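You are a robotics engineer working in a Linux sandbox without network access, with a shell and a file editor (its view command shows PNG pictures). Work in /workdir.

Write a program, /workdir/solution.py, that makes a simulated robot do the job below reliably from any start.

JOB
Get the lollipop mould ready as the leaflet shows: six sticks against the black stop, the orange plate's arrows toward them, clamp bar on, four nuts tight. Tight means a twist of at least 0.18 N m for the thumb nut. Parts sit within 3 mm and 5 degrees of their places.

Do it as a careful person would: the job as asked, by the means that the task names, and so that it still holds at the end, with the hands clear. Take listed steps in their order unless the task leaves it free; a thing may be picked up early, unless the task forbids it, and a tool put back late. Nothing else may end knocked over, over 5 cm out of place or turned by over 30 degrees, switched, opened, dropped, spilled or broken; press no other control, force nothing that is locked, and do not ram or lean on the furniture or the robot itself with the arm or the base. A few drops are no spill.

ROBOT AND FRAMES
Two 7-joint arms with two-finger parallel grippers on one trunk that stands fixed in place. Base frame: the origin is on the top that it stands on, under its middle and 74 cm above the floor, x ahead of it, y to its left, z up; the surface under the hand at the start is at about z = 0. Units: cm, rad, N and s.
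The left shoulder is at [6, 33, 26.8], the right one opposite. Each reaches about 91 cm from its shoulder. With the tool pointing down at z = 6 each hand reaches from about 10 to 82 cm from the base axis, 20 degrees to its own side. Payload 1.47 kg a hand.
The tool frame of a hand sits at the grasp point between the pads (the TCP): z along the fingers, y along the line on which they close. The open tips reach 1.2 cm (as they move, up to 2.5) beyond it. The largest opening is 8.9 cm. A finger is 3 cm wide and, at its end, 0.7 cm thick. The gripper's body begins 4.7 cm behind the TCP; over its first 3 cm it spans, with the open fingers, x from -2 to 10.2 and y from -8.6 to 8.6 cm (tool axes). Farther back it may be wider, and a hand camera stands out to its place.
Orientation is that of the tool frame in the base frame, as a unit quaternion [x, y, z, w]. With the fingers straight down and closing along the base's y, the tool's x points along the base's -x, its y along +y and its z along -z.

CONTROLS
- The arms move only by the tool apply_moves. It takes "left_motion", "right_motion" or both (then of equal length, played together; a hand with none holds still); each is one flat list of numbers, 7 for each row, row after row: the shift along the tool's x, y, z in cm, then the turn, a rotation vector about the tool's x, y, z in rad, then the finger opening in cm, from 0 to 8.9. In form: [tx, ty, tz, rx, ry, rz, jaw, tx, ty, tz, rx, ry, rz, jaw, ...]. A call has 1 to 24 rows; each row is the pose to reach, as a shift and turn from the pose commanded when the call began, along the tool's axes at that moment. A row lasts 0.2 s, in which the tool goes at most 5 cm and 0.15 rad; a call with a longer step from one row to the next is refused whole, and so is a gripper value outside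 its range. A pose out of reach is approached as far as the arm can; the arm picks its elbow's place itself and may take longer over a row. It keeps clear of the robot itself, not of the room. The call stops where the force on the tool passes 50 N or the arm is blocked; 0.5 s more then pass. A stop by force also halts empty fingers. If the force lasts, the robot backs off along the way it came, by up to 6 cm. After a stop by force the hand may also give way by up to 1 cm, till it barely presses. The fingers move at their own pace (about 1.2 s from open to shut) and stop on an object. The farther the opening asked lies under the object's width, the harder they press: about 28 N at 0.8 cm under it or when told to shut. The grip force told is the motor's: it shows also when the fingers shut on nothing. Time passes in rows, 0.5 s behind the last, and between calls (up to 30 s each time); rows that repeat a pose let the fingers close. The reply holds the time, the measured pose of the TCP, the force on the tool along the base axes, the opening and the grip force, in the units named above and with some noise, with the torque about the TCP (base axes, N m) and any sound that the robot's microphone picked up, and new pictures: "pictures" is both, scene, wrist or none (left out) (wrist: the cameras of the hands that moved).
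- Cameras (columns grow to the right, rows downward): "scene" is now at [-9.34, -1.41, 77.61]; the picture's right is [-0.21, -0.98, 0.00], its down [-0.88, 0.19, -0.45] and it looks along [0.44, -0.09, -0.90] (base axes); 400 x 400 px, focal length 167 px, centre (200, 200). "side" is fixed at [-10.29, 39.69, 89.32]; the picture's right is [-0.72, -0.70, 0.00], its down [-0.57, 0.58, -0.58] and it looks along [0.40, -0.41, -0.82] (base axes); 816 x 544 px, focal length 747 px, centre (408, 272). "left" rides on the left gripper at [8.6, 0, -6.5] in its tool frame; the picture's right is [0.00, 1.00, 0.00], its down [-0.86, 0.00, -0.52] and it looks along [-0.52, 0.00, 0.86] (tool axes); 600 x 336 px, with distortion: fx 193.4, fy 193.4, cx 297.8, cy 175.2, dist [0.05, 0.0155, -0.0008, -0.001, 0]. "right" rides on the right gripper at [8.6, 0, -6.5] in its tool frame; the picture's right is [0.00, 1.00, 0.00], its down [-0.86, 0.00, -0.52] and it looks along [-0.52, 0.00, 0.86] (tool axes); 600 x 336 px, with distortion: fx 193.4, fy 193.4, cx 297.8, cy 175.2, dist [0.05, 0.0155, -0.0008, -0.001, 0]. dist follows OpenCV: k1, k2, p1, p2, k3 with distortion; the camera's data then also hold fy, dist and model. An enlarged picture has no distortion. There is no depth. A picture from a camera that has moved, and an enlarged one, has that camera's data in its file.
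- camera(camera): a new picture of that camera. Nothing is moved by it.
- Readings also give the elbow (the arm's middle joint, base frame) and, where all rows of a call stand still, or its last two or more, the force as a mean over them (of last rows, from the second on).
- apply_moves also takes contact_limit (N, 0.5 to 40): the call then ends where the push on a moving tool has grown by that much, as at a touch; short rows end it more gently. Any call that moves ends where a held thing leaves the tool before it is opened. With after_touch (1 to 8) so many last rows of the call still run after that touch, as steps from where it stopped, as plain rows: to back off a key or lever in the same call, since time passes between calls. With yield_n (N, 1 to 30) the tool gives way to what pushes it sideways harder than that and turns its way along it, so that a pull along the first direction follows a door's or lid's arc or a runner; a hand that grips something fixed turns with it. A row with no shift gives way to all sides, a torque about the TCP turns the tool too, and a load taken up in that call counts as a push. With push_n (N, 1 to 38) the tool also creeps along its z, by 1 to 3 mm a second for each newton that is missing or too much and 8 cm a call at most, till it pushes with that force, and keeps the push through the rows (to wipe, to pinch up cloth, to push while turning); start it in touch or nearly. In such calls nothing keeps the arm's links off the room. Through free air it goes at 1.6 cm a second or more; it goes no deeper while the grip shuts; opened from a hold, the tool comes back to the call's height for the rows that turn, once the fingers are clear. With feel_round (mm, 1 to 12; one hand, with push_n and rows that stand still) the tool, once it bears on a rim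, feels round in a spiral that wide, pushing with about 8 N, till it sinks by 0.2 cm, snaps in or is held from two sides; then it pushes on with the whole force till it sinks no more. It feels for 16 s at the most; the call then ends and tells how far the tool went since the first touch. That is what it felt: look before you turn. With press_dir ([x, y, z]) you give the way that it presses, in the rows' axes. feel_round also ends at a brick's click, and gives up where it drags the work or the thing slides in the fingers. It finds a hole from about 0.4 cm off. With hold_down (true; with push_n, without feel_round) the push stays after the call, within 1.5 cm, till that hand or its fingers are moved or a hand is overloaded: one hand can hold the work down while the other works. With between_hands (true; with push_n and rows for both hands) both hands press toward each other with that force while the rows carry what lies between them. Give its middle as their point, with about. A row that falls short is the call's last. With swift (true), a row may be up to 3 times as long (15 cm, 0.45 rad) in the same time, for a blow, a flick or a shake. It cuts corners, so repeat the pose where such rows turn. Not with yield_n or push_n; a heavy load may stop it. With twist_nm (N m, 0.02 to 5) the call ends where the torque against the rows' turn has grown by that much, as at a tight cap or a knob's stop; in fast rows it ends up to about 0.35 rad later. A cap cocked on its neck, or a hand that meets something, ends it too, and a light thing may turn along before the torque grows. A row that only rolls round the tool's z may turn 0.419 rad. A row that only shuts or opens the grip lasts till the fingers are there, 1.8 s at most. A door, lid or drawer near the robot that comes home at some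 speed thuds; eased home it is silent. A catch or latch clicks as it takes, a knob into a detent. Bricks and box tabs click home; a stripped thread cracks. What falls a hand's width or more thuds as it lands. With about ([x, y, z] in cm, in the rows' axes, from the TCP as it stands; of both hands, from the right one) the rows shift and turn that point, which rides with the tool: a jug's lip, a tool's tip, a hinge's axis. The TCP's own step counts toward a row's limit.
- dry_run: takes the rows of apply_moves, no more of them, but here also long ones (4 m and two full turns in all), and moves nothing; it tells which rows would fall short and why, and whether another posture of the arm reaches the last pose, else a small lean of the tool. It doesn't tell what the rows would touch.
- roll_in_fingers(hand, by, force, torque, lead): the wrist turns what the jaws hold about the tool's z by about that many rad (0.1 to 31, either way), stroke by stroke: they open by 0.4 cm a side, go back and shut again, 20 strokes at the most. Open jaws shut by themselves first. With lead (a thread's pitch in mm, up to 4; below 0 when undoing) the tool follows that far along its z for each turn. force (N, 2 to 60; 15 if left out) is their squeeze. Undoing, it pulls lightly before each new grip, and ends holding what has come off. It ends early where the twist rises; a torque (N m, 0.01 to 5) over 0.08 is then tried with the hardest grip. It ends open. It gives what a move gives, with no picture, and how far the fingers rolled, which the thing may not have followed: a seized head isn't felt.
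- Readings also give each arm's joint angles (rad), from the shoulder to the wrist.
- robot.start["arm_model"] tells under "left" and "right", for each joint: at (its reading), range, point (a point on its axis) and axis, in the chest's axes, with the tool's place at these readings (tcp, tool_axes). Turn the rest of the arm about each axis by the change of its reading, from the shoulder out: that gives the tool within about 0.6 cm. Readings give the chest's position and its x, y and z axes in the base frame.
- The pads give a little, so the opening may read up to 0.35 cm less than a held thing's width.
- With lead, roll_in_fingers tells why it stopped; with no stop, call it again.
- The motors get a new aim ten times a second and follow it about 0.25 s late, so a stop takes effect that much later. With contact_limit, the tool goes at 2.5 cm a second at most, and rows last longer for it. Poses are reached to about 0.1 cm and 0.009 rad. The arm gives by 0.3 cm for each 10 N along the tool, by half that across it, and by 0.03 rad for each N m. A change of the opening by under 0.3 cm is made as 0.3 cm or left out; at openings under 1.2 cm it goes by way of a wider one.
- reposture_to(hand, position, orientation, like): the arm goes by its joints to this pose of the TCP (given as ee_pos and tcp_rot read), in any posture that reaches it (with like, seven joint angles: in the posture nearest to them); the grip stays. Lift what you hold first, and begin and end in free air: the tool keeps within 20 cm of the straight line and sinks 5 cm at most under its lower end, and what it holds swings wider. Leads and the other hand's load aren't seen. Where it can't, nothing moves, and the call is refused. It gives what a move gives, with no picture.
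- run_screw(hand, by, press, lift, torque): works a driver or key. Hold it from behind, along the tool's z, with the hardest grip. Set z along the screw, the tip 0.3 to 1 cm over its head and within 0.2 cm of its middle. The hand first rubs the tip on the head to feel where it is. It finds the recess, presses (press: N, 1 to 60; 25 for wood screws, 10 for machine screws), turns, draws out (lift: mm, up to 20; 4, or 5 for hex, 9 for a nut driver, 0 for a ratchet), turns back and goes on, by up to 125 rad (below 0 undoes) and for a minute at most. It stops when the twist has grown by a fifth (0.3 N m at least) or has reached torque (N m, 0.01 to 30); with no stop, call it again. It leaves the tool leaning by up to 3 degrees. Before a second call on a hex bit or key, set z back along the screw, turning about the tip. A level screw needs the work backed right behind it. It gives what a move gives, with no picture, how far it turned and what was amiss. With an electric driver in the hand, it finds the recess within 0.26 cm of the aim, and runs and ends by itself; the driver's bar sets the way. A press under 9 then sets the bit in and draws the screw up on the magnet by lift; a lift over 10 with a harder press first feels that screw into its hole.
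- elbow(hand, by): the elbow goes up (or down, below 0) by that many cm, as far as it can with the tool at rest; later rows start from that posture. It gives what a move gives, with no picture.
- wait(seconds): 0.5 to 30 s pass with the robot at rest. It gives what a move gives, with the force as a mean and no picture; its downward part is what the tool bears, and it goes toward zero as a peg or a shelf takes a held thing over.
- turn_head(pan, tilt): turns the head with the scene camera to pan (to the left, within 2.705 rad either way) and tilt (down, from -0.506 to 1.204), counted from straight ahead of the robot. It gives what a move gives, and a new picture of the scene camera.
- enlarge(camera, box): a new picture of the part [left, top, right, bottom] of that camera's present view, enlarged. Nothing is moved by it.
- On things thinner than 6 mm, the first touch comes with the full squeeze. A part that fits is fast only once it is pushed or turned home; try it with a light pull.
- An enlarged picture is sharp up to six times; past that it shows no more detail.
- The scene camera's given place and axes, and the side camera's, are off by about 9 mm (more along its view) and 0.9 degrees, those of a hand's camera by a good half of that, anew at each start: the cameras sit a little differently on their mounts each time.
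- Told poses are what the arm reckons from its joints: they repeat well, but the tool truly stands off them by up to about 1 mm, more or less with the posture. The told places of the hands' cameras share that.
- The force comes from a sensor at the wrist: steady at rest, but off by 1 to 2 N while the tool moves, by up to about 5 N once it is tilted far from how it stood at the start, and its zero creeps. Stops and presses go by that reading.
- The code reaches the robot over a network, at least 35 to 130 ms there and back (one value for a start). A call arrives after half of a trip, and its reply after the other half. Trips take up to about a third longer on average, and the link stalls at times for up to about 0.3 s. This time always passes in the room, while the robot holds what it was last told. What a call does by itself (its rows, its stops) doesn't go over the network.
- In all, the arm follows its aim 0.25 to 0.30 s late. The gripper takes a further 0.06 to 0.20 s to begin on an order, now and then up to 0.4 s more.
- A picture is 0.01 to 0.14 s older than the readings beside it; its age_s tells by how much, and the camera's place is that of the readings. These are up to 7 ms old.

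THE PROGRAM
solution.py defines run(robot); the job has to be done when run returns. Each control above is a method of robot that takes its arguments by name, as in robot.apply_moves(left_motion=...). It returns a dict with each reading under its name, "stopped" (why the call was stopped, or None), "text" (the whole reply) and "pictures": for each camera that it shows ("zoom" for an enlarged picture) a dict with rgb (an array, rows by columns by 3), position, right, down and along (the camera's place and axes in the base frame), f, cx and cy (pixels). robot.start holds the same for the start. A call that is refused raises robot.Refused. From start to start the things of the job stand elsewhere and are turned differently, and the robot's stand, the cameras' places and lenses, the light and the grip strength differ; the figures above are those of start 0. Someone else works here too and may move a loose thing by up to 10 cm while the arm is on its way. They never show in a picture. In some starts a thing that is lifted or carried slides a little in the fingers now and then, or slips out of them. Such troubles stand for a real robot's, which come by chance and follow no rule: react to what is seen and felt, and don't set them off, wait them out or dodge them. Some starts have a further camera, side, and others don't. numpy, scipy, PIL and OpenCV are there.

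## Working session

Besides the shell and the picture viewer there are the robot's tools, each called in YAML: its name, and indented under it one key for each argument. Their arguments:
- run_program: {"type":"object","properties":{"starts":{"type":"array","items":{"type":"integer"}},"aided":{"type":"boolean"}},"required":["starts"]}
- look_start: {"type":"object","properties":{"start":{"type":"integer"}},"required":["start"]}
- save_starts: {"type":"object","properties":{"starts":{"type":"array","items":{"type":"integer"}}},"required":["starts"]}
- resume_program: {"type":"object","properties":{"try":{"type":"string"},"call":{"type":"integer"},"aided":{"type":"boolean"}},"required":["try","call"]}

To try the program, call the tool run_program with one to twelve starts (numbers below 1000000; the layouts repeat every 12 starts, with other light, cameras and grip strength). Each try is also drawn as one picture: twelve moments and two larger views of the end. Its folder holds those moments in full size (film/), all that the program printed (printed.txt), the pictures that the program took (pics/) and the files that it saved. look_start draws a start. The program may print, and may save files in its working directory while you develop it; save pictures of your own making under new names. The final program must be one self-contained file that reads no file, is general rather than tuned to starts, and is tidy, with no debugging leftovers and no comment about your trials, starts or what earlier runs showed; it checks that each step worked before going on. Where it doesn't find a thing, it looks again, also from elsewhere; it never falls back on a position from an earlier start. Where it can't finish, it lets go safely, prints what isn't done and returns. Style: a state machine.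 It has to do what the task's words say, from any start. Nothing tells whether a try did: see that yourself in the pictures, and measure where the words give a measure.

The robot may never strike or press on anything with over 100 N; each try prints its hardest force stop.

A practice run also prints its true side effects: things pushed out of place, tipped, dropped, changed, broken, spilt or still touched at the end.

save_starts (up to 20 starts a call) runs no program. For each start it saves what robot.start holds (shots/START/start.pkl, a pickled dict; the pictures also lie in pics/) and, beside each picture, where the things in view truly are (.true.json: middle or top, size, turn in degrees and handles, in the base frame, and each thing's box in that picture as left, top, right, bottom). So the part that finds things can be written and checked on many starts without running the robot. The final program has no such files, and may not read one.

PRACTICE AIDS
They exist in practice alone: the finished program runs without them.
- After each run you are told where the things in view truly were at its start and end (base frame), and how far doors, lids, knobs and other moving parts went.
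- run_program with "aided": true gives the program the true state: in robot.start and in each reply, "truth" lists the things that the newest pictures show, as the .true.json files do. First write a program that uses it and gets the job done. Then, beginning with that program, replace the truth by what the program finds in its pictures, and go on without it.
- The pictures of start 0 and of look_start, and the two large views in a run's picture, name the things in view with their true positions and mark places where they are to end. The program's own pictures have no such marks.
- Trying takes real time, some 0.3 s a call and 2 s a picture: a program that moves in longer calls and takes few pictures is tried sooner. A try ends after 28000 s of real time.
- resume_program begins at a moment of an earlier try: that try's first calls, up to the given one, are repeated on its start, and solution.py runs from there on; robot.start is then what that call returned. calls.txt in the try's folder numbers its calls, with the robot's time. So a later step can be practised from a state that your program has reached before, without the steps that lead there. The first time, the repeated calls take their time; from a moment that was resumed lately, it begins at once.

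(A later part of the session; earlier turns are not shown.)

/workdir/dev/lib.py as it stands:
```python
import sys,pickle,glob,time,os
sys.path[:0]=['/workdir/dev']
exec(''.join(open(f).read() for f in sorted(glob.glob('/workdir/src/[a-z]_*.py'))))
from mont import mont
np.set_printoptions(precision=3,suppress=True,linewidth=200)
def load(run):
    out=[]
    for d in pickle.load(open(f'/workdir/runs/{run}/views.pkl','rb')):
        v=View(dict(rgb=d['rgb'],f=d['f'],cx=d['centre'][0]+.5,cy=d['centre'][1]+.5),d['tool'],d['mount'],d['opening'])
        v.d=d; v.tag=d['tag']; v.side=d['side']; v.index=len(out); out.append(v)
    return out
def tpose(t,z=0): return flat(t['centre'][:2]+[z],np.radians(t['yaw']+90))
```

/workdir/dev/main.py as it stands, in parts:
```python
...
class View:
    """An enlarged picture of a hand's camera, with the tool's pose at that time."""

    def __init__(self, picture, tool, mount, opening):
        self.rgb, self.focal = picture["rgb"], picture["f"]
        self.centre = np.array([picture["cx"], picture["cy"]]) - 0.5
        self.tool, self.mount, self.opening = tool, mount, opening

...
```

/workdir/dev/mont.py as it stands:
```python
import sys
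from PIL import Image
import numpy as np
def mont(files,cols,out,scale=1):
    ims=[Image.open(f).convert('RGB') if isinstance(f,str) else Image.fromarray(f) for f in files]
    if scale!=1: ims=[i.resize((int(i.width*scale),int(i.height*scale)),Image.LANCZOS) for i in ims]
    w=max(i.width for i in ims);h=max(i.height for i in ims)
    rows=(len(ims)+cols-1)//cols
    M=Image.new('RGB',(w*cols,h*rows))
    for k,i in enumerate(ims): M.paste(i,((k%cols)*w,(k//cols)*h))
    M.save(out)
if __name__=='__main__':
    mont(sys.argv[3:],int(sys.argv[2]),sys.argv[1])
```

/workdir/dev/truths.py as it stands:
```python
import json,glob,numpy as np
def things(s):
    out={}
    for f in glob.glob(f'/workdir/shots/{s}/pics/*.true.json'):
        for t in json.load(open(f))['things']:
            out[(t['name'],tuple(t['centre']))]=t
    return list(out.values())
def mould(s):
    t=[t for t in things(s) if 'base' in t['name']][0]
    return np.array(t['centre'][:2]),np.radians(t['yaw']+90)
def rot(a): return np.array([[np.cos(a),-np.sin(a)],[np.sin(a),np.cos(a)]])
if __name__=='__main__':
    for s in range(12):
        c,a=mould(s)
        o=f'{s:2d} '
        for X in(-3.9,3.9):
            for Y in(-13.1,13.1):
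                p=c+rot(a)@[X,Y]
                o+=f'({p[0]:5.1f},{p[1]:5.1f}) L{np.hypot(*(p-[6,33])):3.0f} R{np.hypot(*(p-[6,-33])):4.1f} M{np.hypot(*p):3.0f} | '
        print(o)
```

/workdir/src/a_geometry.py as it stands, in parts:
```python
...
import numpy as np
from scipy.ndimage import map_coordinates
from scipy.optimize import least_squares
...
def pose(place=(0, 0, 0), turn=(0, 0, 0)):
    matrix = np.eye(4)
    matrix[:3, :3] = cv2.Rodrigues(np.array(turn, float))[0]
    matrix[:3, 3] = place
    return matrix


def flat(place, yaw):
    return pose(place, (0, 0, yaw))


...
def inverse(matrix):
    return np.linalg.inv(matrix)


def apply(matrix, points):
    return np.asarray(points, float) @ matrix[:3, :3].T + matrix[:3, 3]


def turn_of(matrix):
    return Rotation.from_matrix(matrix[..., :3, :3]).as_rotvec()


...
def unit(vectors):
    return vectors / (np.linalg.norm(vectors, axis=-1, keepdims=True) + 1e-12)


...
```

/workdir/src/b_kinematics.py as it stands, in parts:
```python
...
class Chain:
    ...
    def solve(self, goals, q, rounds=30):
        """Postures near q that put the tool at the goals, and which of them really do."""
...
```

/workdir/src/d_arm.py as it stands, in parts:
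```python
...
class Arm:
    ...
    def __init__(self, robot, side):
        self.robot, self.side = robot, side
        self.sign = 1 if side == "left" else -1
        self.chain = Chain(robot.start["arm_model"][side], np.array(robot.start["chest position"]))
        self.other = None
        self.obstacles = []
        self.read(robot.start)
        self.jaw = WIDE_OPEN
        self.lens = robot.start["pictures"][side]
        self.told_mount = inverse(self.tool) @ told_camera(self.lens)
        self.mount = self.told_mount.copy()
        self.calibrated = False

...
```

View /workdir/dev/m1.png

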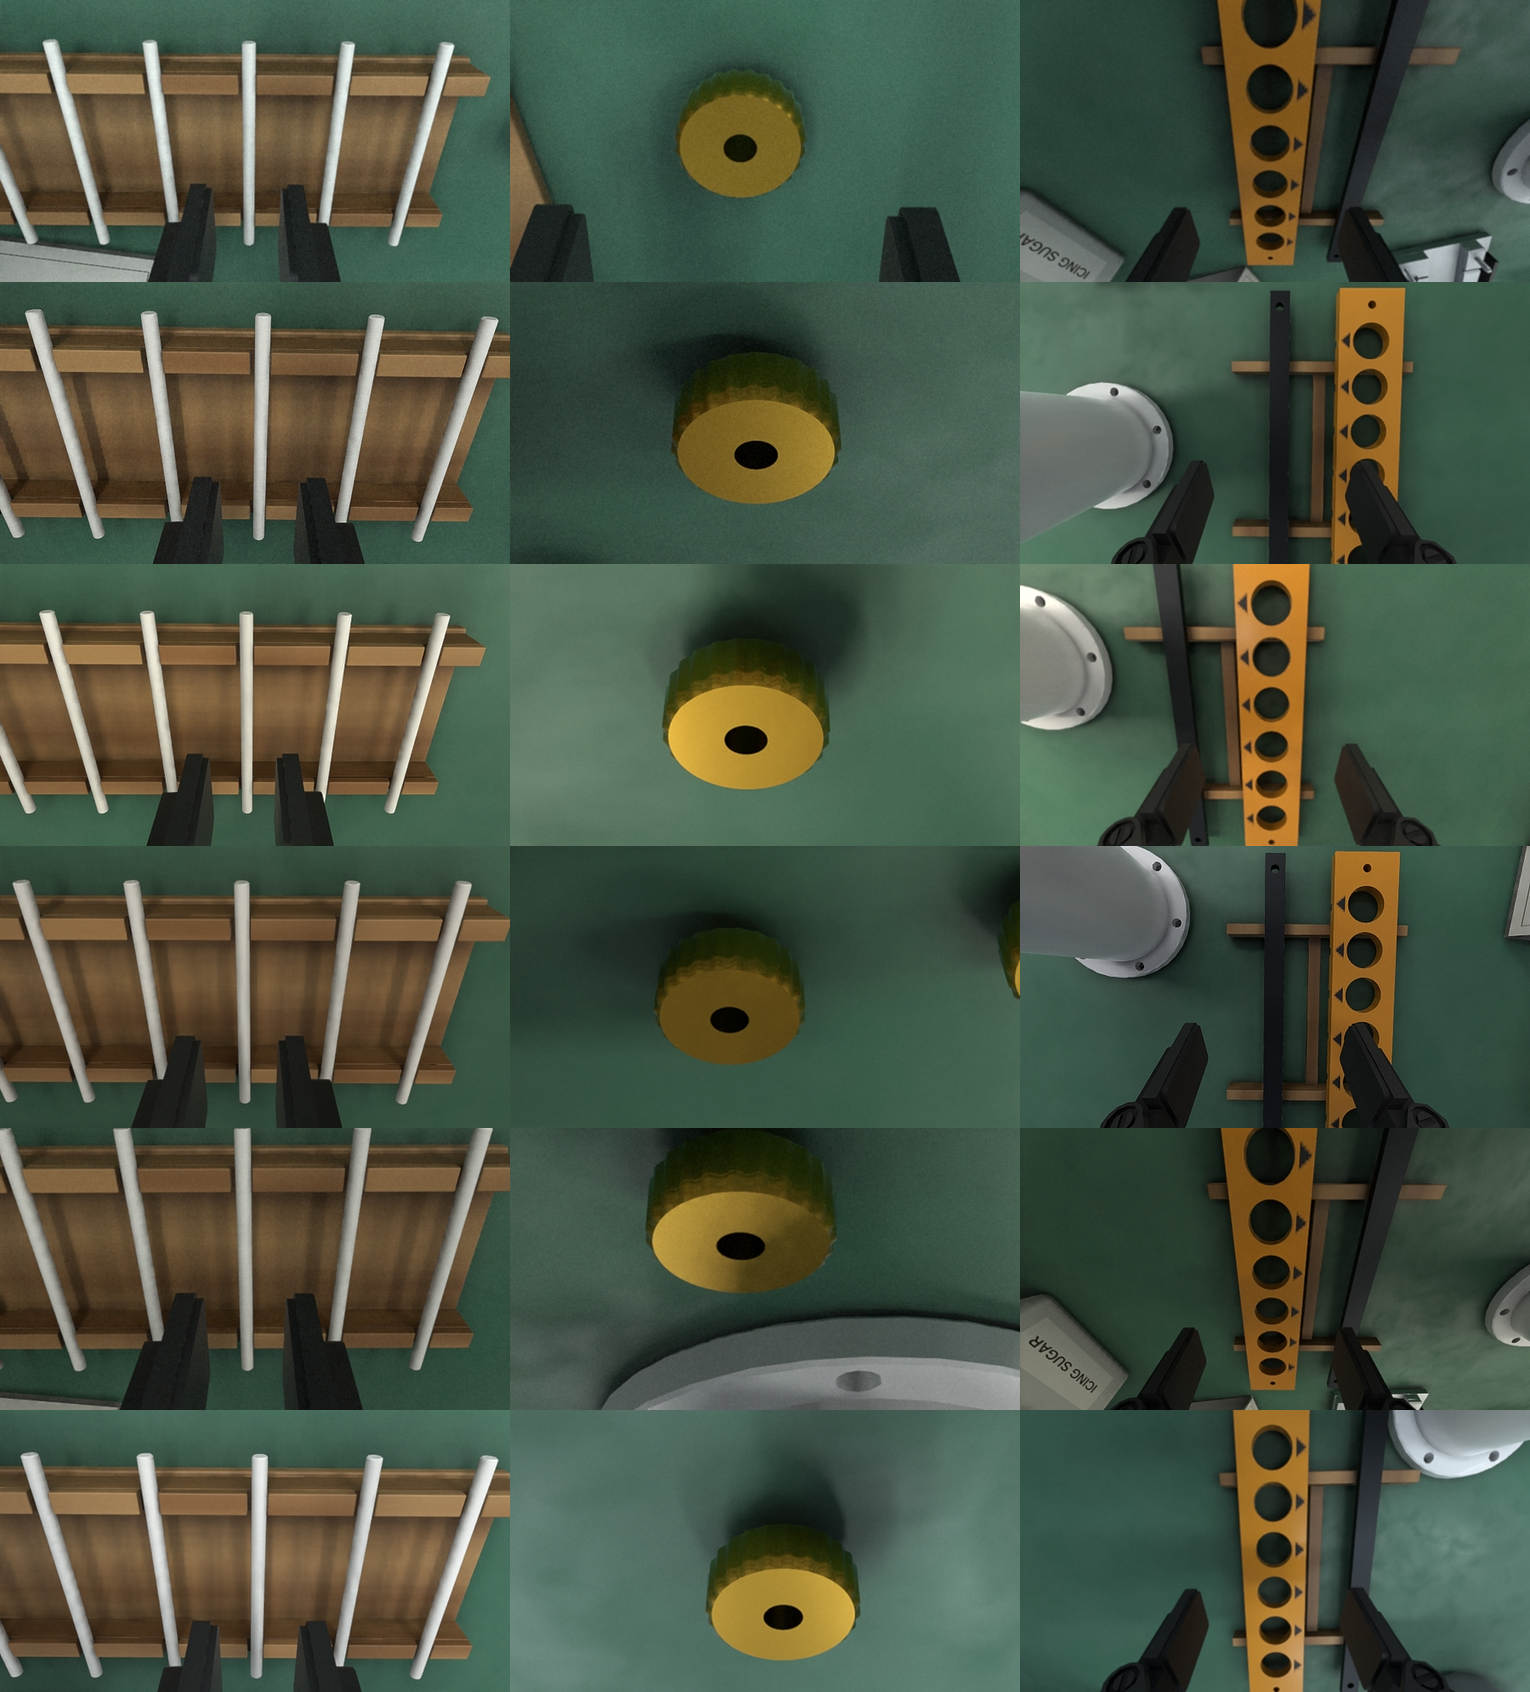

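```bash
cd /workdir; cat > src/c_vision.py <<'E'
# -------------------------------------------------------------------------------------- vision

def told_camera(picture):
    axes = np.array([picture["right"], picture["down"], picture["along"]]).T
    return pose(picture["position"], turn_of(axes))


def fingertip(opening):
    """How far the fingertips stand beyond the TCP."""
    return np.interp(opening, [0, 2, 3, 4.5, 6, 7.5, 8.9], [2.45, 2.54, 2.52, 2.39, 2.14, 1.76, 1.22])


def ramp(value, zero, one):
    return np.clip((value - zero) / (one - zero), 0, 1)


def sample(image, pixels):
    """The image's colours at an array of pixel places."""
    where = [pixels[..., 1], pixels[..., 0]]
    return np.stack([map_coordinates(image[..., channel], where, order=1, mode="nearest")
                     for channel in range(3)], -1)


def colours(rgb):
    """How much each pixel looks like the table and like each material, from 0 to 1."""
    red, green, blue = np.moveaxis(rgb.astype(np.float32), -1, 0)
    table = ramp((green - red) / (green + 10), 0.07, 0.14) * ramp(green / (blue + 1), 0.92, 1.0)
    level = np.median(green[table > 0.9]) if (table > 0.9).sum() > 200 else np.median(green)
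    warm = (red - blue) / (red + blue + 20)
    yellow = (green - blue) / (np.abs(red - blue) + 1)
    neutral = (1 - table) * ramp(warm, 0.22, 0.12)
    return {"pale": neutral * ramp(green / level, 0.6, 0.9),
            "white": neutral * ramp(red / level, 0.9, 1.4),
            "black": neutral * ramp(green / level, 0.75, 0.55),
            "orange": ramp(warm, 0.4, 0.55) * ramp(yellow, 0.75, 0.65),
            "brass": ramp(warm, 0.25, 0.4) * ramp(yellow, 0.56, 0.66)}


class View:
    """An enlarged picture of a hand's camera, with the tool's pose at that time."""

    def __init__(self, picture, tool, mount, opening):
        self.rgb, self.focal = picture["rgb"], picture["f"]
        self.centre = np.array([picture["cx"], picture["cy"]]) - 0.5
        self.size = np.array(self.rgb.shape[1::-1])
        self.tool, self.mount, self.opening = tool, mount, opening
        self.tone = cv2.GaussianBlur(np.sqrt(self.rgb.astype(np.float32) / 255), (0, 0), 0.8)
        tip, inner = fingertip(opening), opening / 2 - 0.1
        self.screens = [(tool, (-4, -6, -15), (4, 6, -4.3))]
        for side in (-1, 1):
            for thickness, end in ((1.1, tip + 0.1), (3.0, tip - 2.6)):
                y = sorted([side * inner, side * (inner + thickness)])
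                self.screens.append((tool, (-1.7, y[0], -5), (1.7, y[1], end)))

    @property
    def camera(self):
        return self.tool @ self.mount

    def project(self, points):
        local = apply(inverse(self.camera), points)
        return self.focal * local[..., :2] / np.maximum(local[..., 2:], 0.1) + self.centre

    def shows(self, points, boxes=()):
        """Which points lie in the picture, with no finger or box (pose, low, high) before them."""
        pixels = self.project(points)
        shown = np.all((pixels > 3) & (pixels < self.size - 4), -1)
        for frame, low, high in [*self.screens, *boxes]:
            eye = apply(inverse(frame), self.camera[:3, 3])
            rays = apply(inverse(frame), points) - eye + 1e-9
            a, b = (np.array(low) - eye) / rays, (np.array(high) - eye) / rays
            enter, leave = np.minimum(a, b).max(-1), np.maximum(a, b).min(-1)
            shown &= ~((enter < np.minimum(leave, 0.995) - 0.002) & (leave > 0))
        return shown

    def plan(self, low, high, height, scale):
        """The level patch between two corners seen from straight above, and what of it shows."""
        x, y = (np.arange(a, b, 1 / scale) for a, b in zip(low, high))
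        points = np.stack(np.broadcast_arrays(x[None], y[:, None], height), -1)
        pixels = self.project(points).astype(np.float32)
        return cv2.remap(self.rgb, pixels, None, cv2.INTER_LINEAR), self.shows(points), points

    def edge_strength(self, pixels, normals, reach):
        """Contrast across each normal, at every half pixel out to the reach."""
        steps = np.arange(-reach - 0.5, reach + 0.6, 0.5)
        across = pixels[:, None] + steps[None, :, None] * normals[:, None]
        sideways = normals[:, None, ::-1] * (-1, 1)
        tones = np.mean([sample(self.tone, across + k * sideways) for k in (-1.5, 0, 1.5)], 0)
        return np.linalg.norm(tones[:, 2:] - tones[:, :-2], axis=-1)


def line(a, b, spacing=0.5):
    """Edge samples: rows of a point and the edge's direction there."""
    a, b = np.array(a, float), np.array(b, float)
    count = max(2, round(np.linalg.norm(b - a) / spacing))
    shares = (np.arange(count)[:, None] + 0.5) / count
    return np.c_[a + (b - a) * shares, np.tile(unit(b - a), (count, 1))]


def circle(centre, radius, count, span=np.pi):
    angles = span * (2 * (np.arange(count) + 0.5) / count - 1)
    out = np.c_[np.cos(angles), np.sin(angles), 0 * angles]
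    return np.c_[np.array(centre) + radius * out, np.cross((0, 0, 1), out)]


def rectangle(x, y, z, spacings=(0.25, 0.6)):
    return np.vstack([line((x[0], end, z), (x[1], end, z), spacings[0]) for end in y]
                     + [line((side, y[0], z), (side, y[1], z), spacings[1]) for side in x])


class Shape:
    """What a rigid thing looks like: fixed edges, round rods, and boxes that hide things."""

    def __init__(self, edges, rods=(), boxes=()):
        self.edges, self.rods, self.boxes = np.vstack(edges), rods, boxes

    def outline(self, eye):
        """The edges, with the rods' outlines as they are seen from the eye."""
        rows = [self.edges]
        for axis, radius in self.rods:
            side = np.cross(axis[:, 3:], eye - axis[:, :3])
            lift = radius / np.linalg.norm(side, axis=1, keepdims=True)
            toward = np.cross(unit(side), axis[:, 3:])
            rows += [np.c_[axis[:, :3] + radius * (lift * toward + sign * np.sqrt(1 - lift ** 2)
                                                   * unit(side)), axis[:, 3:]] for sign in (-1, 1)]
        return np.vstack(rows)

    def solid(self, place):
        return [(place, low, high) for low, high in self.boxes]


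class Fit:
    """Moves a shape, within a spread of its guessed pose, onto the edges in some views.

    A spread gives the doubt in x, y, z and in the turns about them, in the shape's own axes.
    With a mount spread, the camera's place on the hand is adjusted too.
    """

    def __init__(self, shape, guess, spread, views, hidden_by=(), mount_spread=(0,) * 6):
        self.shape, self.views, self.hidden_by = shape, views, list(hidden_by)
        self.guess, self.first_mount = guess, views[0].mount.copy()
        self.spread = np.r_[spread, mount_spread] + 1e-6
        self.change = np.zeros(12)
        self.place, self.support, self.seen = guess, 0.0, 0
        self.doubt = self.spread.copy()
        if len(self.probe(1)[0]) < 8:
            return
        for share in (1, 0.5, 0.25):
            self.search(share)
        for reach in (4, 3, 2, 2):
            self.polish(reach)

    def move(self, change):
        self.change = change
        self.place = self.guess @ pose(change[:3], change[3:6])
        if self.spread[6:].max() > 1e-5:
            for view in self.views:
                view.mount = self.first_mount @ pose(change[6:9], change[9:])

    def probe(self, reach=None, share=1):
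        """For each visible edge sample: the contrast across it, and how a change would shift it."""
        found = []
        for view in self.views:
            relative = inverse(view.camera) @ self.place
            rows = self.shape.outline(inverse(relative)[:3, 3])
            boxes = self.shape.solid(self.place) + self.hidden_by
            rows = rows[view.shows(apply(self.place, rows[:, :3]), boxes)]
            points = apply(relative, rows[:, :3])
            plane = np.cross(points, rows[:, 3:] @ relative[:3, :3].T)
            plane /= np.linalg.norm(plane[:, :2], axis=1, keepdims=True)
            slope = view.focal * plane / points[:, 2:]
            own = slope @ relative[:3, :3]
            shifts = np.c_[own, np.cross(rows[:, :3], own), -slope, -np.cross(points, slope)]
            found.append((view, view.project(apply(self.place, rows[:, :3])), plane[:, :2], shifts))
        shifts = np.vstack([entry[3] for entry in found])
        if reach is None:
            sway = np.linalg.norm(shifts * self.spread * share, axis=1)
            reach = int(np.clip(1.3 * np.percentile(np.r_[sway, 0], 90), 2, 60))
        return np.vstack([view.edge_strength(pixels, normals, reach)
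                          for view, pixels, normals, _ in found]), shifts, reach

    def search(self, share):
        """Tries many changes at once and keeps the one that puts most samples on edges."""
        strength, shifts, reach = self.probe(share=share)
        if reach <= 2 or len(strength) < 8:
            return
        merit = maximum_filter1d(strength / (strength + 0.04), 1 + 2 * (reach // 5), axis=1)
        merit = gaussian_filter1d(merit, 1 + reach / 6, axis=1)
        tries = np.random.default_rng(0).uniform(-1, 1, (3000, 12)) * self.spread * share
        tries[0] = 0
        columns = np.clip(np.rint(2 * (tries @ shifts.T + reach)), 0, 4 * reach).astype(int)
        totals = merit[np.arange(len(merit)), columns].mean(1)
        self.move(self.change + tries[np.argmax(totals)])

    def polish(self, reach):
        """Robust least squares on the nearest clear edge of each sample."""
        strength, shifts, _ = self.probe(reach)
        if len(strength) < 8:
            return
        steps = np.linspace(-reach, reach, strength.shape[1])
        best = 1 + np.argmax((strength * np.exp(-0.5 * (steps / reach) ** 2))[:, 1:-1], 1)
        before, peak, after = (strength[np.arange(len(best)), best + k] for k in (-1, 0, 1))
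        bend = np.minimum(before - 2 * peak + after, -1e-9)
        offsets = steps[best] + 0.5 * np.clip(0.5 * (before - after) / bend, -1, 1)
        clear = (peak >= np.maximum(before, after)) * ramp(peak, 0.01, 0.025)
        step = np.zeros(12)
        for _ in range(6):
            weights = clear / (1 + ((offsets - shifts @ step) / (reach / 4)) ** 2)
            normal = shifts.T @ (weights[:, None] * shifts) + np.diag(self.spread ** -2)
            step = np.linalg.solve(normal, shifts.T @ (weights * offsets)
                                   - self.change * self.spread ** -2)
        self.move(self.change + step)
        self.doubt = np.sqrt(np.diag(np.linalg.inv(normal)))
        self.seen = len(strength)
        self.support = np.mean(clear * ramp(np.abs(offsets - shifts @ step), 1.5, 0.7))


def spot(view, part, height, low=(0, -70), high=(62, 70), pale_ground=None):
    """Level poses, best first, at which the view shows a patch of the part's size and colour."""
    width, length = part.size
    scale = 4 if max(part.size) > 20 else 8
    rgb, shown, points = view.plan(low, high, height + part.top, scale)
    looks = colours(rgb)
    inside = (looks[part.colour] * shown).astype(np.float32)
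    paper = looks["pale"] * (1 if pale_ground is None else ~pale_ground(points))
    around = np.maximum(inside, paper * shown).astype(np.float32)
    half = int(scale * (np.hypot(width, length) / 2 + 1.5))
    grid = np.stack(np.meshgrid(*[np.arange(-half, half + 1) / scale] * 2), -1)
    best, best_yaw = np.zeros(inside.shape), np.zeros(inside.shape)
    for yaw in np.radians(np.arange(-90, 90, 3 if width != length else 180)):
        local = np.abs(grid @ flat((0, 0, 0), yaw)[:2, :2])
        beyond = ((local - (width / 2, length / 2)).max(-1) if width != length
                  else np.linalg.norm(local, axis=-1) - width / 2)
        core = ramp(beyond, 0.5 / scale, -0.5 / scale)
        ring = (beyond > 0.3) & (beyond < 1.5)
        score = (cv2.filter2D(inside, -1, core / core.sum(), borderType=cv2.BORDER_CONSTANT)
                 - cv2.filter2D(around, -1, ring / ring.sum(), borderType=cv2.BORDER_CONSTANT))
        best_yaw[score > best] = yaw
        best = np.maximum(best, score)
    places = []
    while best.max() > 0.35 and len(places) < 10:
        peak = np.unravel_index(np.argmax(best), best.shape)
        places.append(flat((*points[peak][:2], height), best_yaw[peak]))
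        places[-1] = (places[-1], best.max())
        local = np.abs(apply(inverse(places[-1][0]), points)[..., :2])
        best[(local < 0.8 * np.array(part.size) + 0.5).all(-1)] = 0
    return places

E
cat > src/cc_parts.py <<'E'
# --------------------------------------------------------------------------------------- parts
# Every part has its long axis along y and its origin in the middle of its underside; a stick's
# origin lies on its axis.  In the mould's frame x runs from the black stop to the cavities.

SLOTS = 4.0 * (np.arange(6) - 2.5)
STUDS = [(x, y) for x in (3.9, -3.9) for y in (13.1, -13.1)]
STUD_TOP = 3.9
STOP_FACE = -5.9


class Part(Shape):
    def __init__(self, name, colour, size, top, edges, rods=(), boxes=()):
        super().__init__(edges, rods, boxes)
        self.name, self.colour, self.size, self.top = name, colour, size, top

    def corners(self, place, spare=0.0):
        x, y = np.array(self.size) / 2 + spare
        return apply(place, [(a, b, c) for a in (-x, x) for b in (-y, y) for c in (0, self.top)])


def mould_part():
    edges = [rectangle((-6.39, -5.95), (-11.48, 11.48), 2.46, (0.15, 0.8)),
             line((6.7, -14.5, 2), (6.7, 14.5, 2), 0.6),
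             line((-6.48, -14.4, 1.03), (-6.48, 14.4, 1.03), 0.6)]
    boxes = [((1.1, -14.5, 0), (6.7, 14.5, 2)), ((-6.4, -11.5, 0), (-5.95, 11.5, 2.46))]
    for y in (-1, 1):
        edges += [line((1.1, 14.5 * y, 2), (6.7, 14.5 * y, 2), 0.35),
                  line((-2.4, 14.39 * y, 1.03), (0.5, 14.39 * y, 1.03), 0.3),
                  line((-6.48, 14.39 * y, 1.03), (-5.3, 14.39 * y, 1.03), 0.3)]
    for ends in zip(np.r_[-14.3, SLOTS + 0.495], np.r_[SLOTS - 0.495, 14.3]):
        edges += [rectangle((-4.77, -3.03), ends, 2.28, (0.35, 0.6)),
                  line((1.11, ends[0], 2), (1.11, ends[1], 2), 0.6)]
        boxes.append(((-4.77, ends[0], 0), (-3.03, ends[1], 2.28)))
    for y in SLOTS:
        edges.append(circle((3.9, y, 2), 1.595, 20, 2.7))
        edges += [line((1.11, y + side, 2), (2.3, y + side, 2), 0.35) for side in (-0.31, 0.31)]
    edges += [circle((x, y, STUD_TOP), 0.19, 8) for x, y in STUDS]
    return Part("mould", "pale", (13.2, 29), 2.0, edges, boxes=boxes)


def strip_part(name, colour, width, thickness, holes):
    x, y = (-width / 2, width / 2), (-14.5, 14.5)
    edges = [rectangle(x, y, thickness, (0.15, 0.6)), rectangle(x, y, 0, (0.3, 0.9))]
    edges += [circle((0, end, thickness), 0.375, 12) for end in (-13.1, 13.1)]
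    edges += [circle((0, middle, thickness), 1.6, 20) for middle in holes]
    return Part(name, colour, (width, 29), thickness, edges,
                boxes=[((x[0], y[0], 0), (x[1], y[1], thickness))])


def stick_part():
    upright = pose(turn=(0, -np.pi / 2, np.pi * 0)) 
    cap = circle((0, 0, 0), 0.25, 7, 0.9)
    ends = [np.c_[cap[:, 1], end + cap[:, 2], cap[:, 0], cap[:, 4], cap[:, 5], cap[:, 3]]
            for end in (-5, 5)]
    return Part("stick", "white", (0.5, 10), 0.0, ends, [(line((0, -4.8, 0), (0, 4.8, 0), 0.3), 0.25)])


MOULD = mould_part()
PLATE = strip_part("plate", "orange", 5.6, 1.0, SLOTS)
BAR = strip_part("clamp bar", "black", 1.8, 0.7, ())
STICK = stick_part()
NUT = Part("nut", "brass", (2.5, 2.5), 1.5, [circle((0, 0, 1.5), 1.2, 40),
                                             circle((0, 0, 1.5), 0.33, 20)])

E
sed -i 's/from scipy.ndimage import map_coordinates/from scipy.ndimage import gaussian_filter1d, map_coordinates, maximum_filter1d/; /least_squares/d' src/a_geometry.py
mv src/cc_parts.py src/d_parts.py; mv src/d_arm.py src/e_arm.py
cat >> dev/lib.py <<'E'
def draw(v,items,scale=1.0,hidden=()):
    im=cv2.resize(v.rgb,None,fx=scale,fy=scale,interpolation=cv2.INTER_CUBIC)
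    for sh,pl in items:
        rows=sh.outline(apply(inverse(pl),v.camera[:3,3]));P=apply(pl,rows[:,:3]);P=P[v.shows(P,sh.solid(pl)+list(hidden))]
        for u in v.project(P): cv2.circle(im,tuple(np.round(((u+0.5)*scale-0.5)*8).astype(int).tolist()),6,(255,0,0),-1,cv2.LINE_AA,3)
    return im
E
cat > dev/v1.py <<'E'
from lib import *
from truths import things
ims=[]
for s in range(12,24):
    V=[v for v in load(f'009_start{s}') if v.tag=='survey']; T=things(s%12)
    o=f'{s}: '
    for part,name,h in((MOULD,'mould base',0),(PLATE,'top plate',1.4),(BAR,'clamp bar',1.4),(STICK,'lollipop stick',1.9),(NUT,'thumb nut',0)):
        tt=[t for t in T if name in t['name']];best=np.zeros(len(tt));false=[];t0=time.time()
        for v in V:
            for p,sc in spot(v,part,h):
                d=[np.hypot(*(p[:2,3]-t['centre'][:2])) for t in tt];i=np.argmin(d)
                if d[i]<2: best[i]=max(best[i],sc)
                else: false.append((v.index,p[:2,3].round().tolist(),round(sc,2)))
        o+=f'\n  {part.name} {best.round(2)} t{(time.time()-t0)/4:.1f} F{false}'
    print(o)
    if s in(12,17,22):
        for v in V:
            rgb,sh,_=v.plan((0,-70),(62,70),1.5,4); c=colours(rgb)
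            m=np.dstack([c['orange']+c['brass']+c['pale']*.5+c['white']*.5,c['brass']+c['pale']*.5+c['white']*.5+c['orange']*.4,c['black']+c['pale']*.5+c['white']*.5]).clip(0,1)*255*sh[...,None]
            ims.append(np.hstack([rgb,m.astype(np.uint8)]))
mont(ims,4,'/workdir/dev/m1.png',0.9)
E
python3 dev/v1.py
```

```text
12: 
  mould [0.92] t0.8 F[(0, [48.0, 5.0], np.float64(0.56)), (1, [49.0, -24.0], np.float64(0.52)), (1, [52.0, 8.0], np.float64(0.44)), (9, [48.0, -6.0], np.float64(0.48)), (10, [54.0, -10.0], np.float64(0.42))]
  plate [0.61] t0.7 F[(10, [34.0, -40.0], np.float64(0.48))]
  clamp bar [0.84] t0.7 F[(1, [34.0, 50.0], np.float64(0.39)), (10, [26.0, -37.0], np.float64(0.69))]
  stick [0.93 0.96 0.95 0.95 0.95 0.94] t3.5 F[(0, [42.0, -1.0], np.float64(0.56)), (0, [42.0, 10.0], np.float64(0.52)), (0, [58.0, 1.0], np.float64(0.49)), (0, [12.0, 33.0], np.float64(0.48)), (1, [46.0, -31.0], np.float64(0.67)), (1, [56.0, 23.0], np.float64(0.66)), (1, [57.0, -4.0], np.float64(0.6)), (1, [60.0, -1.0], np.float64(0.56)), (9, [42.0, -23.0], np.float64(0.64)), (9, [49.0, 2.0], np.float64(0.62)), (9, [57.0, 7.0], np.float64(0.59)), (9, [55.0, -24.0], np.float64(0.57)), (9, [13.0, -18.0], np.float64(0.55)), (9, [24.0, 1.0], np.float64(0.55)), (9, [16.0, 1.0], np.float64(0.55)), (9, [42.0, 2.0], np.float64(0.55)), (9, [20.0, -23.0], np.float64(0.55)), (9, [53.0, -8.0], np.float64(0.55)), (10, [56.0, 4.0], np.float64(0.65)), (10, [51.0, 19.0], np.float64(0.6)), (10, [60.0, 1.0], np.float64(0.57)), (10, [42.0, -19.0], np.float64(0.56))]
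  nut [0.94 0.97 0.98 0.96] t0.4 F[(1, [35.0, -30.0], np.float64(0.38))]
13: 
  mould [0.93] t0.7 F[(0, [20.0, 3.0], np.float64(0.41)), (0, [53.0, 2.0], np.float64(0.37)), (1, [55.0, 3.0], np.float64(0.45)), (9, [20.0, -8.0], np.float64(0.59)), (10, [57.0, -10.0], np.float64(0.44))]
  plate [0.62] t0.7 F[(10, [31.0, -37.0], np.float64(0.56))]
  clamp bar [0.79] t0.7 F[]
  stick [0.96 0.97 0.98 0.95 0.97 0.94] t3.5 F[(0, [57.0, 45.0], np.float64(0.6)), (0, [60.0, 27.0], np.float64(0.58)), (0, [49.0, 10.0], np.float64(0.55)), (0, [59.0, -2.0], np.float64(0.54)), (1, [59.0, 8.0], np.float64(0.67)), (1, [53.0, 16.0], np.float64(0.62)), (1, [58.0, -29.0], np.float64(0.59)), (1, [52.0, -20.0], np.float64(0.57)), (9, [56.0, -24.0], np.float64(0.62)), (9, [52.0, -8.0], np.float64(0.6)), (9, [59.0, 3.0], np.float64(0.6)), (9, [22.0, 5.0], np.float64(0.57)), (9, [18.0, -17.0], np.float64(0.57)), (9, [11.0, -70.0], np.float64(0.56)), (9, [53.0, -8.0], np.float64(0.55)), (9, [51.0, 2.0], np.float64(0.55)), (9, [15.0, -12.0], np.float64(0.55)), (9, [12.0, -66.0], np.float64(0.55)), (10, [57.0, 31.0], np.float64(0.6)), (10, [23.0, -14.0], np.float64(0.55)), (10, [51.0, -1.0], np.float64(0.55)), (10, [27.0, 6.0], np.float64(0.55))]
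  nut [0.96 0.95 0.96 0.97] t0.4 F[]
14: 
  mould [0.94] t0.7 F[(0, [22.0, 5.0], np.float64(0.47)), (1, [56.0, 10.0], np.float64(0.41)), (9, [21.0, -7.0], np.float64(0.77)), (10, [53.0, -10.0], np.float64(0.52))]
  plate [0.56] t0.7 F[(10, [27.0, -36.0], np.float64(0.61))]
  clamp bar [0.78] t0.7 F[]
  stick [0.94 0.97 0.97 0.98 0.98 0.98] t3.4 F[(0, [60.0, 27.0], np.float64(0.57)), (0, [51.0, 8.0], np.float64(0.56)), (0, [54.0, -2.0], np.float64(0.55)), (0, [56.0, 48.0], np.float64(0.54)), (1, [52.0, -25.0], np.float64(0.64)), (1, [58.0, -1.0], np.float64(0.61)), (1, [48.0, -18.0], np.float64(0.56)), (1, [28.0, 3.0], np.float64(0.55)), (1, [50.0, 1.0], np.float64(0.55)), (9, [57.0, 4.0], np.float64(0.68)), (9, [61.0, 4.0], np.float64(0.63)), (9, [49.0, -10.0], np.float64(0.57)), (9, [11.0, -70.0], np.float64(0.56)), (9, [11.0, -67.0], np.float64(0.55)), (9, [50.0, 2.0], np.float64(0.54)), (9, [19.0, -19.0], np.float64(0.54)), (9, [14.0, -13.0], np.float64(0.53)), (9, [24.0, -15.0], np.float64(0.53)), (9, [59.0, -36.0], np.float64(0.52)), (10, [58.0, 1.0], np.float64(0.71)), (10, [52.0, -24.0], np.float64(0.62)), (10, [30.0, 34.0], np.float64(0.58)), (10, [56.0, 30.0], np.float64(0.58)), (10, [24.0, -15.0], np.float64(0.55))]
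  nut [0.93 0.97 0.95 0.98] t0.4 F[]
15: 
  mould [0.82] t0.7 F[(0, [52.0, 3.0], np.float64(0.51)), (1, [50.0, -24.0], np.float64(0.48)), (1, [54.0, 10.0], np.float64(0.46)), (8, [18.0, -12.0], np.float64(0.57)), (8, [47.0, -6.0], np.float64(0.49)), (8, [55.0, -38.0], np.float64(0.38)), (9, [52.0, -10.0], np.float64(0.53))]
  plate [0.53] t0.7 F[(9, [30.0, -42.0], np.float64(0.44))]
  clamp bar [0.81] t0.7 F[(1, [38.0, 54.0], np.float64(0.49)), (1, [43.0, 53.0], np.float64(0.39)), (9, [22.0, -42.0], np.float64(0.53))]
  stick [0.94 0.96 0.96 0.97 0.96 0.95] t3.4 F[(0, [17.0, -0.0], np.float64(0.57)), (0, [56.0, 47.0], np.float64(0.55)), (0, [41.0, -1.0], np.float64(0.55)), (0, [22.0, -0.0], np.float64(0.53)), (1, [44.0, -31.0], np.float64(0.62)), (1, [53.0, 13.0], np.float64(0.59)), (1, [60.0, 0.0], np.float64(0.57)), (1, [58.0, 9.0], np.float64(0.55)), (8, [57.0, 7.0], np.float64(0.57)), (8, [46.0, -4.0], np.float64(0.56)), (8, [41.0, -26.0], np.float64(0.55)), (8, [17.0, -25.0], np.float64(0.55)), (8, [13.0, -21.0], np.float64(0.55)), (8, [41.0, 2.0], np.float64(0.55)), (8, [16.0, -2.0], np.float64(0.54)), (8, [22.0, -2.0], np.float64(0.52)), (8, [21.0, -21.0], np.float64(0.52)), (9, [56.0, -24.0], np.float64(0.58)), (9, [17.0, 3.0], np.float64(0.57)), (9, [60.0, -0.0], np.float64(0.57)), (9, [40.0, -20.0], np.float64(0.56))]
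  nut [0.94 0.   0.95 0.96] t0.4 F[]
16: 
  mould [0.79] t0.7 F[(0, [57.0, 0.0], np.float64(0.45)), (1, [50.0, -24.0], np.float64(0.41)), (1, [46.0, 2.0], np.float64(0.39)), (9, [50.0, -3.0], np.float64(0.51)), (10, [52.0, -11.0], np.float64(0.63))]
  plate [0.53] t0.7 F[]
  clamp bar [0.81] t0.7 F[(0, [39.0, 48.0], np.float64(0.37)), (1, [38.0, 50.0], np.float64(0.36)), (10, [25.0, -44.0], np.float64(0.44))]
  stick [0.94 0.93 0.94 0.93 0.92 0.91] t3.4 F[(0, [59.0, 34.0], np.float64(0.57)), (0, [44.0, -2.0], np.float64(0.55)), (0, [11.0, 35.0], np.float64(0.53)), (0, [55.0, 35.0], np.float64(0.48)), (1, [56.0, -4.0], np.float64(0.62)), (1, [44.0, 0.0], np.float64(0.6)), (1, [45.0, -16.0], np.float64(0.56)), (1, [25.0, -4.0], np.float64(0.55)), (9, [52.0, -36.0], np.float64(0.63)), (9, [53.0, -9.0], np.float64(0.6)), (9, [60.0, -28.0], np.float64(0.57)), (9, [46.0, -12.0], np.float64(0.55)), (9, [46.0, -28.0], np.float64(0.54)), (9, [60.0, 2.0], np.float64(0.53)), (9, [58.0, -32.0], np.float64(0.51)), (9, [46.0, -2.0], np.float64(0.51)), (9, [26.0, -24.0], np.float64(0.51)), (10, [57.0, -14.0], np.float64(0.72)), (10, [46.0, -0.0], np.float64(0.53)), (10, [27.0, -5.0], np.float64(0.52)), (10, [46.0, -18.0], np.float64(0.51))]
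  nut [0.96 0.95 0.95 0.92] t0.5 F[(9, [61.0, 7.0], np.float64(0.39)), (10, [19.0, 24.0], np.float64(0.9))]
17: 
  mould [0.82] t0.8 F[(0, [50.0, 3.0], np.float64(0.55)), (0, [54.0, 39.0], np.float64(0.35)), (1, [50.0, -25.0], np.float64(0.5)), (1, [54.0, 2.0], np.float64(0.45)), (9, [20.0, -6.0], np.float64(0.5)), (9, [48.0, -5.0], np.float64(0.45)), (10, [54.0, -9.0], np.float64(0.42)), (10, [50.0, 22.0], np.float64(0.35))]
  plate [0.62] t0.7 F[]
  clamp bar [0.77] t0.7 F[]
  stick [0.96 0.97 0.96 0.96 0.96 0.96] t3.6 F[(0, [52.0, 30.0], np.float64(0.57)), (0, [56.0, 52.0], np.float64(0.56)), (0, [56.0, 30.0], np.float64(0.56)), (0, [42.0, 10.0], np.float64(0.53)), (1, [48.0, -31.0], np.float64(0.69)), (1, [49.0, -16.0], np.float64(0.69)), (1, [53.0, -22.0], np.float64(0.63)), (1, [43.0, -13.0], np.float64(0.61)), (9, [49.0, 2.0], np.float64(0.71)), (9, [43.0, -23.0], np.float64(0.69)), (9, [57.0, 7.0], np.float64(0.6)), (9, [56.0, -24.0], np.float64(0.59)), (9, [54.0, -8.0], np.float64(0.59)), (9, [19.0, -18.0], np.float64(0.58)), (9, [43.0, -14.0], np.float64(0.58)), (9, [10.0, -70.0], np.float64(0.56)), (9, [42.0, 2.0], np.float64(0.56)), (9, [11.0, -67.0], np.float64(0.55)), (10, [48.0, -2.0], np.float64(0.62)), (10, [56.0, 5.0], np.float64(0.59)), (10, [60.0, 1.0], np.float64(0.57)), (10, [45.0, 16.0], np.float64(0.55))]
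  nut [0.96 0.   0.97 0.97] t0.4 F[]
18: 
  mould [0.92] t0.8 F[(0, [52.0, 2.0], np.float64(0.49)), (0, [18.0, 1.0], np.float64(0.36)), (1, [54.0, 5.0], np.float64(0.51)), (1, [54.0, -22.0], np.float64(0.37)), (9, [51.0, 0.0], np.float64(0.48)), (10, [52.0, -12.0], np.float64(0.5))]
  plate [0.5] t0.7 F[]
  clamp bar [0.74] t0.7 F[(0, [42.0, 52.0], np.float64(0.39)), (1, [36.0, 52.0], np.float64(0.4)), (1, [38.0, 50.0], np.float64(0.36))]
  stick [0.94 0.94 0.96 0.96 0.95 0.96] t3.6 F[(0, [58.0, 40.0], np.float64(0.6)), (0, [48.0, -6.0], np.float64(0.55)), (0, [57.0, -6.0], np.float64(0.55)), (0, [42.0, -1.0], np.float64(0.53)), (1, [56.0, -4.0], np.float64(0.65)), (1, [55.0, 24.0], np.float64(0.59)), (1, [59.0, -30.0], np.float64(0.58)), (1, [46.0, -15.0], np.float64(0.57)), (9, [54.0, -8.0], np.float64(0.72)), (9, [49.0, -15.0], np.float64(0.68)), (9, [55.0, -31.0], np.float64(0.64)), (9, [50.0, -6.0], np.float64(0.6)), (9, [44.0, -12.0], np.float64(0.56)), (9, [57.0, 7.0], np.float64(0.56)), (9, [58.0, -2.0], np.float64(0.55)), (9, [32.0, -18.0], np.float64(0.55)), (9, [58.0, -42.0], np.float64(0.54)), (9, [31.0, 1.0], np.float64(0.54)), (10, [49.0, 13.0], np.float64(0.93)), (10, [42.0, 9.0], np.float64(0.6)), (10, [58.0, -16.0], np.float64(0.59)), (10, [60.0, 0.0], np.float64(0.57))]
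  nut [0.9  0.92 0.91 0.96] t0.5 F[]
19: 
  mould [0.93] t0.8 F[(10, [56.0, -10.0], np.float64(0.47))]
  plate [0.51] t0.8 F[(10, [28.0, -42.0], np.float64(0.54))]
  clamp bar [0.77] t0.8 F[(1, [37.0, 52.0], np.float64(0.37)), (10, [21.0, -46.0], np.float64(0.45))]
  stick [0.97 0.98 0.97 0.98 0.96 0.97] t3.7 F[(0, [53.0, 5.0], np.float64(0.66)), (0, [57.0, -5.0], np.float64(0.48)), (0, [54.0, 4.0], np.float64(0.44)), (0, [57.0, -4.0], np.float64(0.42)), (1, [55.0, -31.0], np.float64(0.65)), (1, [52.0, -20.0], np.float64(0.57)), (1, [53.0, -20.0], np.float64(0.56)), (1, [31.0, 0.0], np.float64(0.55)), (1, [24.0, 4.0], np.float64(0.54)), (1, [53.0, 2.0], np.float64(0.54)), (9, [52.0, -7.0], np.float64(0.57)), (9, [10.0, -70.0], np.float64(0.57)), (9, [55.0, -29.0], np.float64(0.56)), (9, [30.0, 1.0], np.float64(0.56)), (9, [32.0, -18.0], np.float64(0.55)), (9, [52.0, 2.0], np.float64(0.55)), (9, [29.0, -23.0], np.float64(0.54)), (9, [21.0, -20.0], np.float64(0.48)), (9, [19.0, -70.0], np.float64(0.47)), (9, [31.0, -8.0], np.float64(0.47)), (10, [30.0, 1.0], np.float64(0.56)), (10, [32.0, -18.0], np.float64(0.55)), (10, [52.0, -1.0], np.float64(0.54)), (10, [51.0, -19.0], np.float64(0.53))]
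  nut [0.95 0.96 0.97 0.95] t0.5 F[]
20: 
  mould [0.93] t0.8 F[(0, [51.0, 2.0], np.float64(0.52)), (0, [32.0, 1.0], np.float64(0.45)), (1, [50.0, -26.0], np.float64(0.56)), (1, [52.0, 8.0], np.float64(0.49)), (9, [48.0, -7.0], np.float64(0.48)), (10, [54.0, -10.0], np.float64(0.43)), (10, [52.0, 23.0], np.float64(0.38))]
  plate [0.68] t0.8 F[(10, [35.0, -39.0], np.float64(0.6))]
  clamp bar [0.76] t0.7 F[(1, [47.0, 38.0], np.float64(0.4))]
  stick [0.96 0.98 0.97 0.97 0.97 0.97] t3.8 F[(0, [42.0, 14.0], np.float64(0.66)), (0, [57.0, 45.0], np.float64(0.62)), (0, [59.0, 28.0], np.float64(0.57)), (0, [58.0, -6.0], np.float64(0.57)), (1, [56.0, 23.0], np.float64(0.65)), (1, [44.0, -26.0], np.float64(0.64)), (1, [56.0, -4.0], np.float64(0.63)), (1, [58.0, 15.0], np.float64(0.6)), (9, [47.0, -12.0], np.float64(0.63)), (9, [57.0, 7.0], np.float64(0.61)), (9, [42.0, -19.0], np.float64(0.61)), (9, [48.0, 4.0], np.float64(0.58)), (9, [11.0, -70.0], np.float64(0.56)), (9, [43.0, 2.0], np.float64(0.56)), (9, [11.0, -67.0], np.float64(0.55)), (9, [34.0, 2.0], np.float64(0.55)), (9, [50.0, -10.0], np.float64(0.55)), (9, [30.0, -17.0], np.float64(0.54)), (10, [52.0, -27.0], np.float64(0.69)), (10, [43.0, 13.0], np.float64(0.67)), (10, [43.0, 4.0], np.float64(0.59)), (10, [60.0, -1.0], np.float64(0.57))]
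  nut [0.96 0.95 0.97 0.97] t0.5 F[]
21: 
  mould [0.94] t0.8 F[]
  plate [0.56] t0.8 F[(9, [29.0, -49.0], np.float64(0.59))]
  clamp bar [0.79] t0.8 F[(0, [55.0, 10.0], np.float64(0.36)), (1, [39.0, 53.0], np.float64(0.38)), (1, [55.0, -18.0], np.float64(0.38))]
  stick [0.98 0.97 0.97 0.97 0.99 0.98] t3.4 F[(0, [56.0, -2.0], np.float64(0.6)), (0, [17.0, -0.0], np.float64(0.5)), (0, [12.0, 32.0], np.float64(0.5)), (0, [59.0, 0.0], np.float64(0.48)), (1, [54.0, -24.0], np.float64(0.72)), (1, [57.0, -31.0], np.float64(0.62)), (1, [59.0, 7.0], np.float64(0.6)), (1, [57.0, 7.0], np.float64(0.59)), (9, [56.0, 2.0], np.float64(0.66)), (9, [44.0, 5.0], np.float64(0.56)), (9, [27.0, -23.0], np.float64(0.55)), (9, [28.0, 2.0], np.float64(0.55)), (9, [31.0, -18.0], np.float64(0.55)), (9, [59.0, -0.0], np.float64(0.53)), (9, [17.0, 1.0], np.float64(0.5)), (9, [11.0, -34.0], np.float64(0.49)), (9, [29.0, -7.0], np.float64(0.46)), (9, [59.0, 1.0], np.float64(0.46)), (10, [56.0, -24.0], np.float64(0.57)), (10, [60.0, -0.0], np.float64(0.55)), (10, [28.0, 2.0], np.float64(0.55)), (10, [31.0, -18.0], np.float64(0.54)), (10, [56.0, -1.0], np.float64(0.53)), (10, [54.0, -22.0], np.float64(0.52))]
  nut [0.97 0.97 0.98 0.98] t0.4 F[(1, [24.0, -33.0], np.float64(0.36))]
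22: 
  mould [0.92] t0.7 F[(0, [50.0, 4.0], np.float64(0.43)), (0, [50.0, 36.0], np.float64(0.41)), (1, [50.0, 11.0], np.float64(0.45)), (9, [31.0, -64.0], np.float64(0.54)), (9, [46.0, 1.0], np.float64(0.35)), (10, [49.0, 22.0], np.float64(0.49)), (10, [37.0, -52.0], np.float64(0.45))]
  plate [0.66] t0.7 F[]
  clamp bar [0.8] t0.7 F[]
  stick [0.61 0.85 0.95 0.93 0.88 0.91] t3.5 F[(0, [53.0, 8.0], np.float64(0.66)), (0, [53.0, -0.0], np.float64(0.58)), (0, [44.0, 27.0], np.float64(0.56)), (0, [53.0, 40.0], np.float64(0.56)), (1, [38.0, 53.0], np.float64(0.64)), (1, [56.0, -4.0], np.float64(0.63)), (1, [47.0, -3.0], np.float64(0.62)), (1, [60.0, -1.0], np.float64(0.61)), (1, [56.0, 24.0], np.float64(0.57)), (1, [43.0, 19.0], np.float64(0.56)), (9, [42.0, 2.0], np.float64(0.66)), (9, [6.0, -65.0], np.float64(0.56)), (9, [10.0, -70.0], np.float64(0.56)), (9, [49.0, 4.0], np.float64(0.53)), (9, [21.0, 6.0], np.float64(0.52)), (9, [18.0, -22.0], np.float64(0.51)), (9, [58.0, -38.0], np.float64(0.5)), (9, [20.0, 0.0], np.float64(0.49)), (9, [43.0, 2.0], np.float64(0.47)), (9, [17.0, 4.0], np.float64(0.45)), (10, [57.0, -20.0], np.float64(0.65)), (10, [42.0, 2.0], np.float64(0.6)), (10, [57.0, 35.0], np.float64(0.6)), (10, [56.0, 5.0], np.float64(0.59)), (10, [48.0, 35.0], np.float64(0.57)), (10, [43.0, 13.0], np.float64(0.56)), (10, [43.0, 30.0], np.float64(0.55)), (10, [25.0, 4.0], np.float64(0.55)), (10, [20.0, 0.0], np.float64(0.53)), (10, [49.0, 25.0], np.float64(0.53))]
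  nut [0.95 0.96 0.96 0.95] t0.4 F[]
23: 
  mould [0.92] t0.7 F[]
  plate [0.46] t0.7 F[]
  clamp bar [0.85] t0.7 F[(1, [39.0, 54.0], np.float64(0.43)), (1, [44.0, 53.0], np.float64(0.38))]
  stick [0.96 0.97 0.98 0.97 0.98 0.98] t3.4 F[(0, [11.0, 34.0], np.float64(0.58)), (0, [55.0, -1.0], np.float64(0.57)), (0, [58.0, 1.0], np.float64(0.53)), (0, [59.0, -6.0], np.float64(0.41)), (1, [58.0, -30.0], np.float64(0.65)), (1, [58.0, -28.0], np.float64(0.56)), (1, [30.0, 0.0], np.float64(0.55)), (1, [54.0, 9.0], np.float64(0.54)), (9, [54.0, -2.0], np.float64(0.59)), (9, [60.0, 4.0], np.float64(0.49)), (9, [31.0, -0.0], np.float64(0.48)), (9, [34.0, -19.0], np.float64(0.48)), (9, [30.0, -24.0], np.float64(0.47)), (9, [57.0, -1.0], np.float64(0.45)), (9, [22.0, -21.0], np.float64(0.42)), (10, [59.0, -2.0], np.float64(0.55)), (10, [56.0, -23.0], np.float64(0.54)), (10, [55.0, -23.0], np.float64(0.53)), (10, [54.0, -3.0], np.float64(0.52)), (10, [31.0, -0.0], np.float64(0.47))]
  nut [0.93 0.96 0.96 0.95] t0.4 F[(10, [44.0, -37.0], np.float64(0.37))]
```

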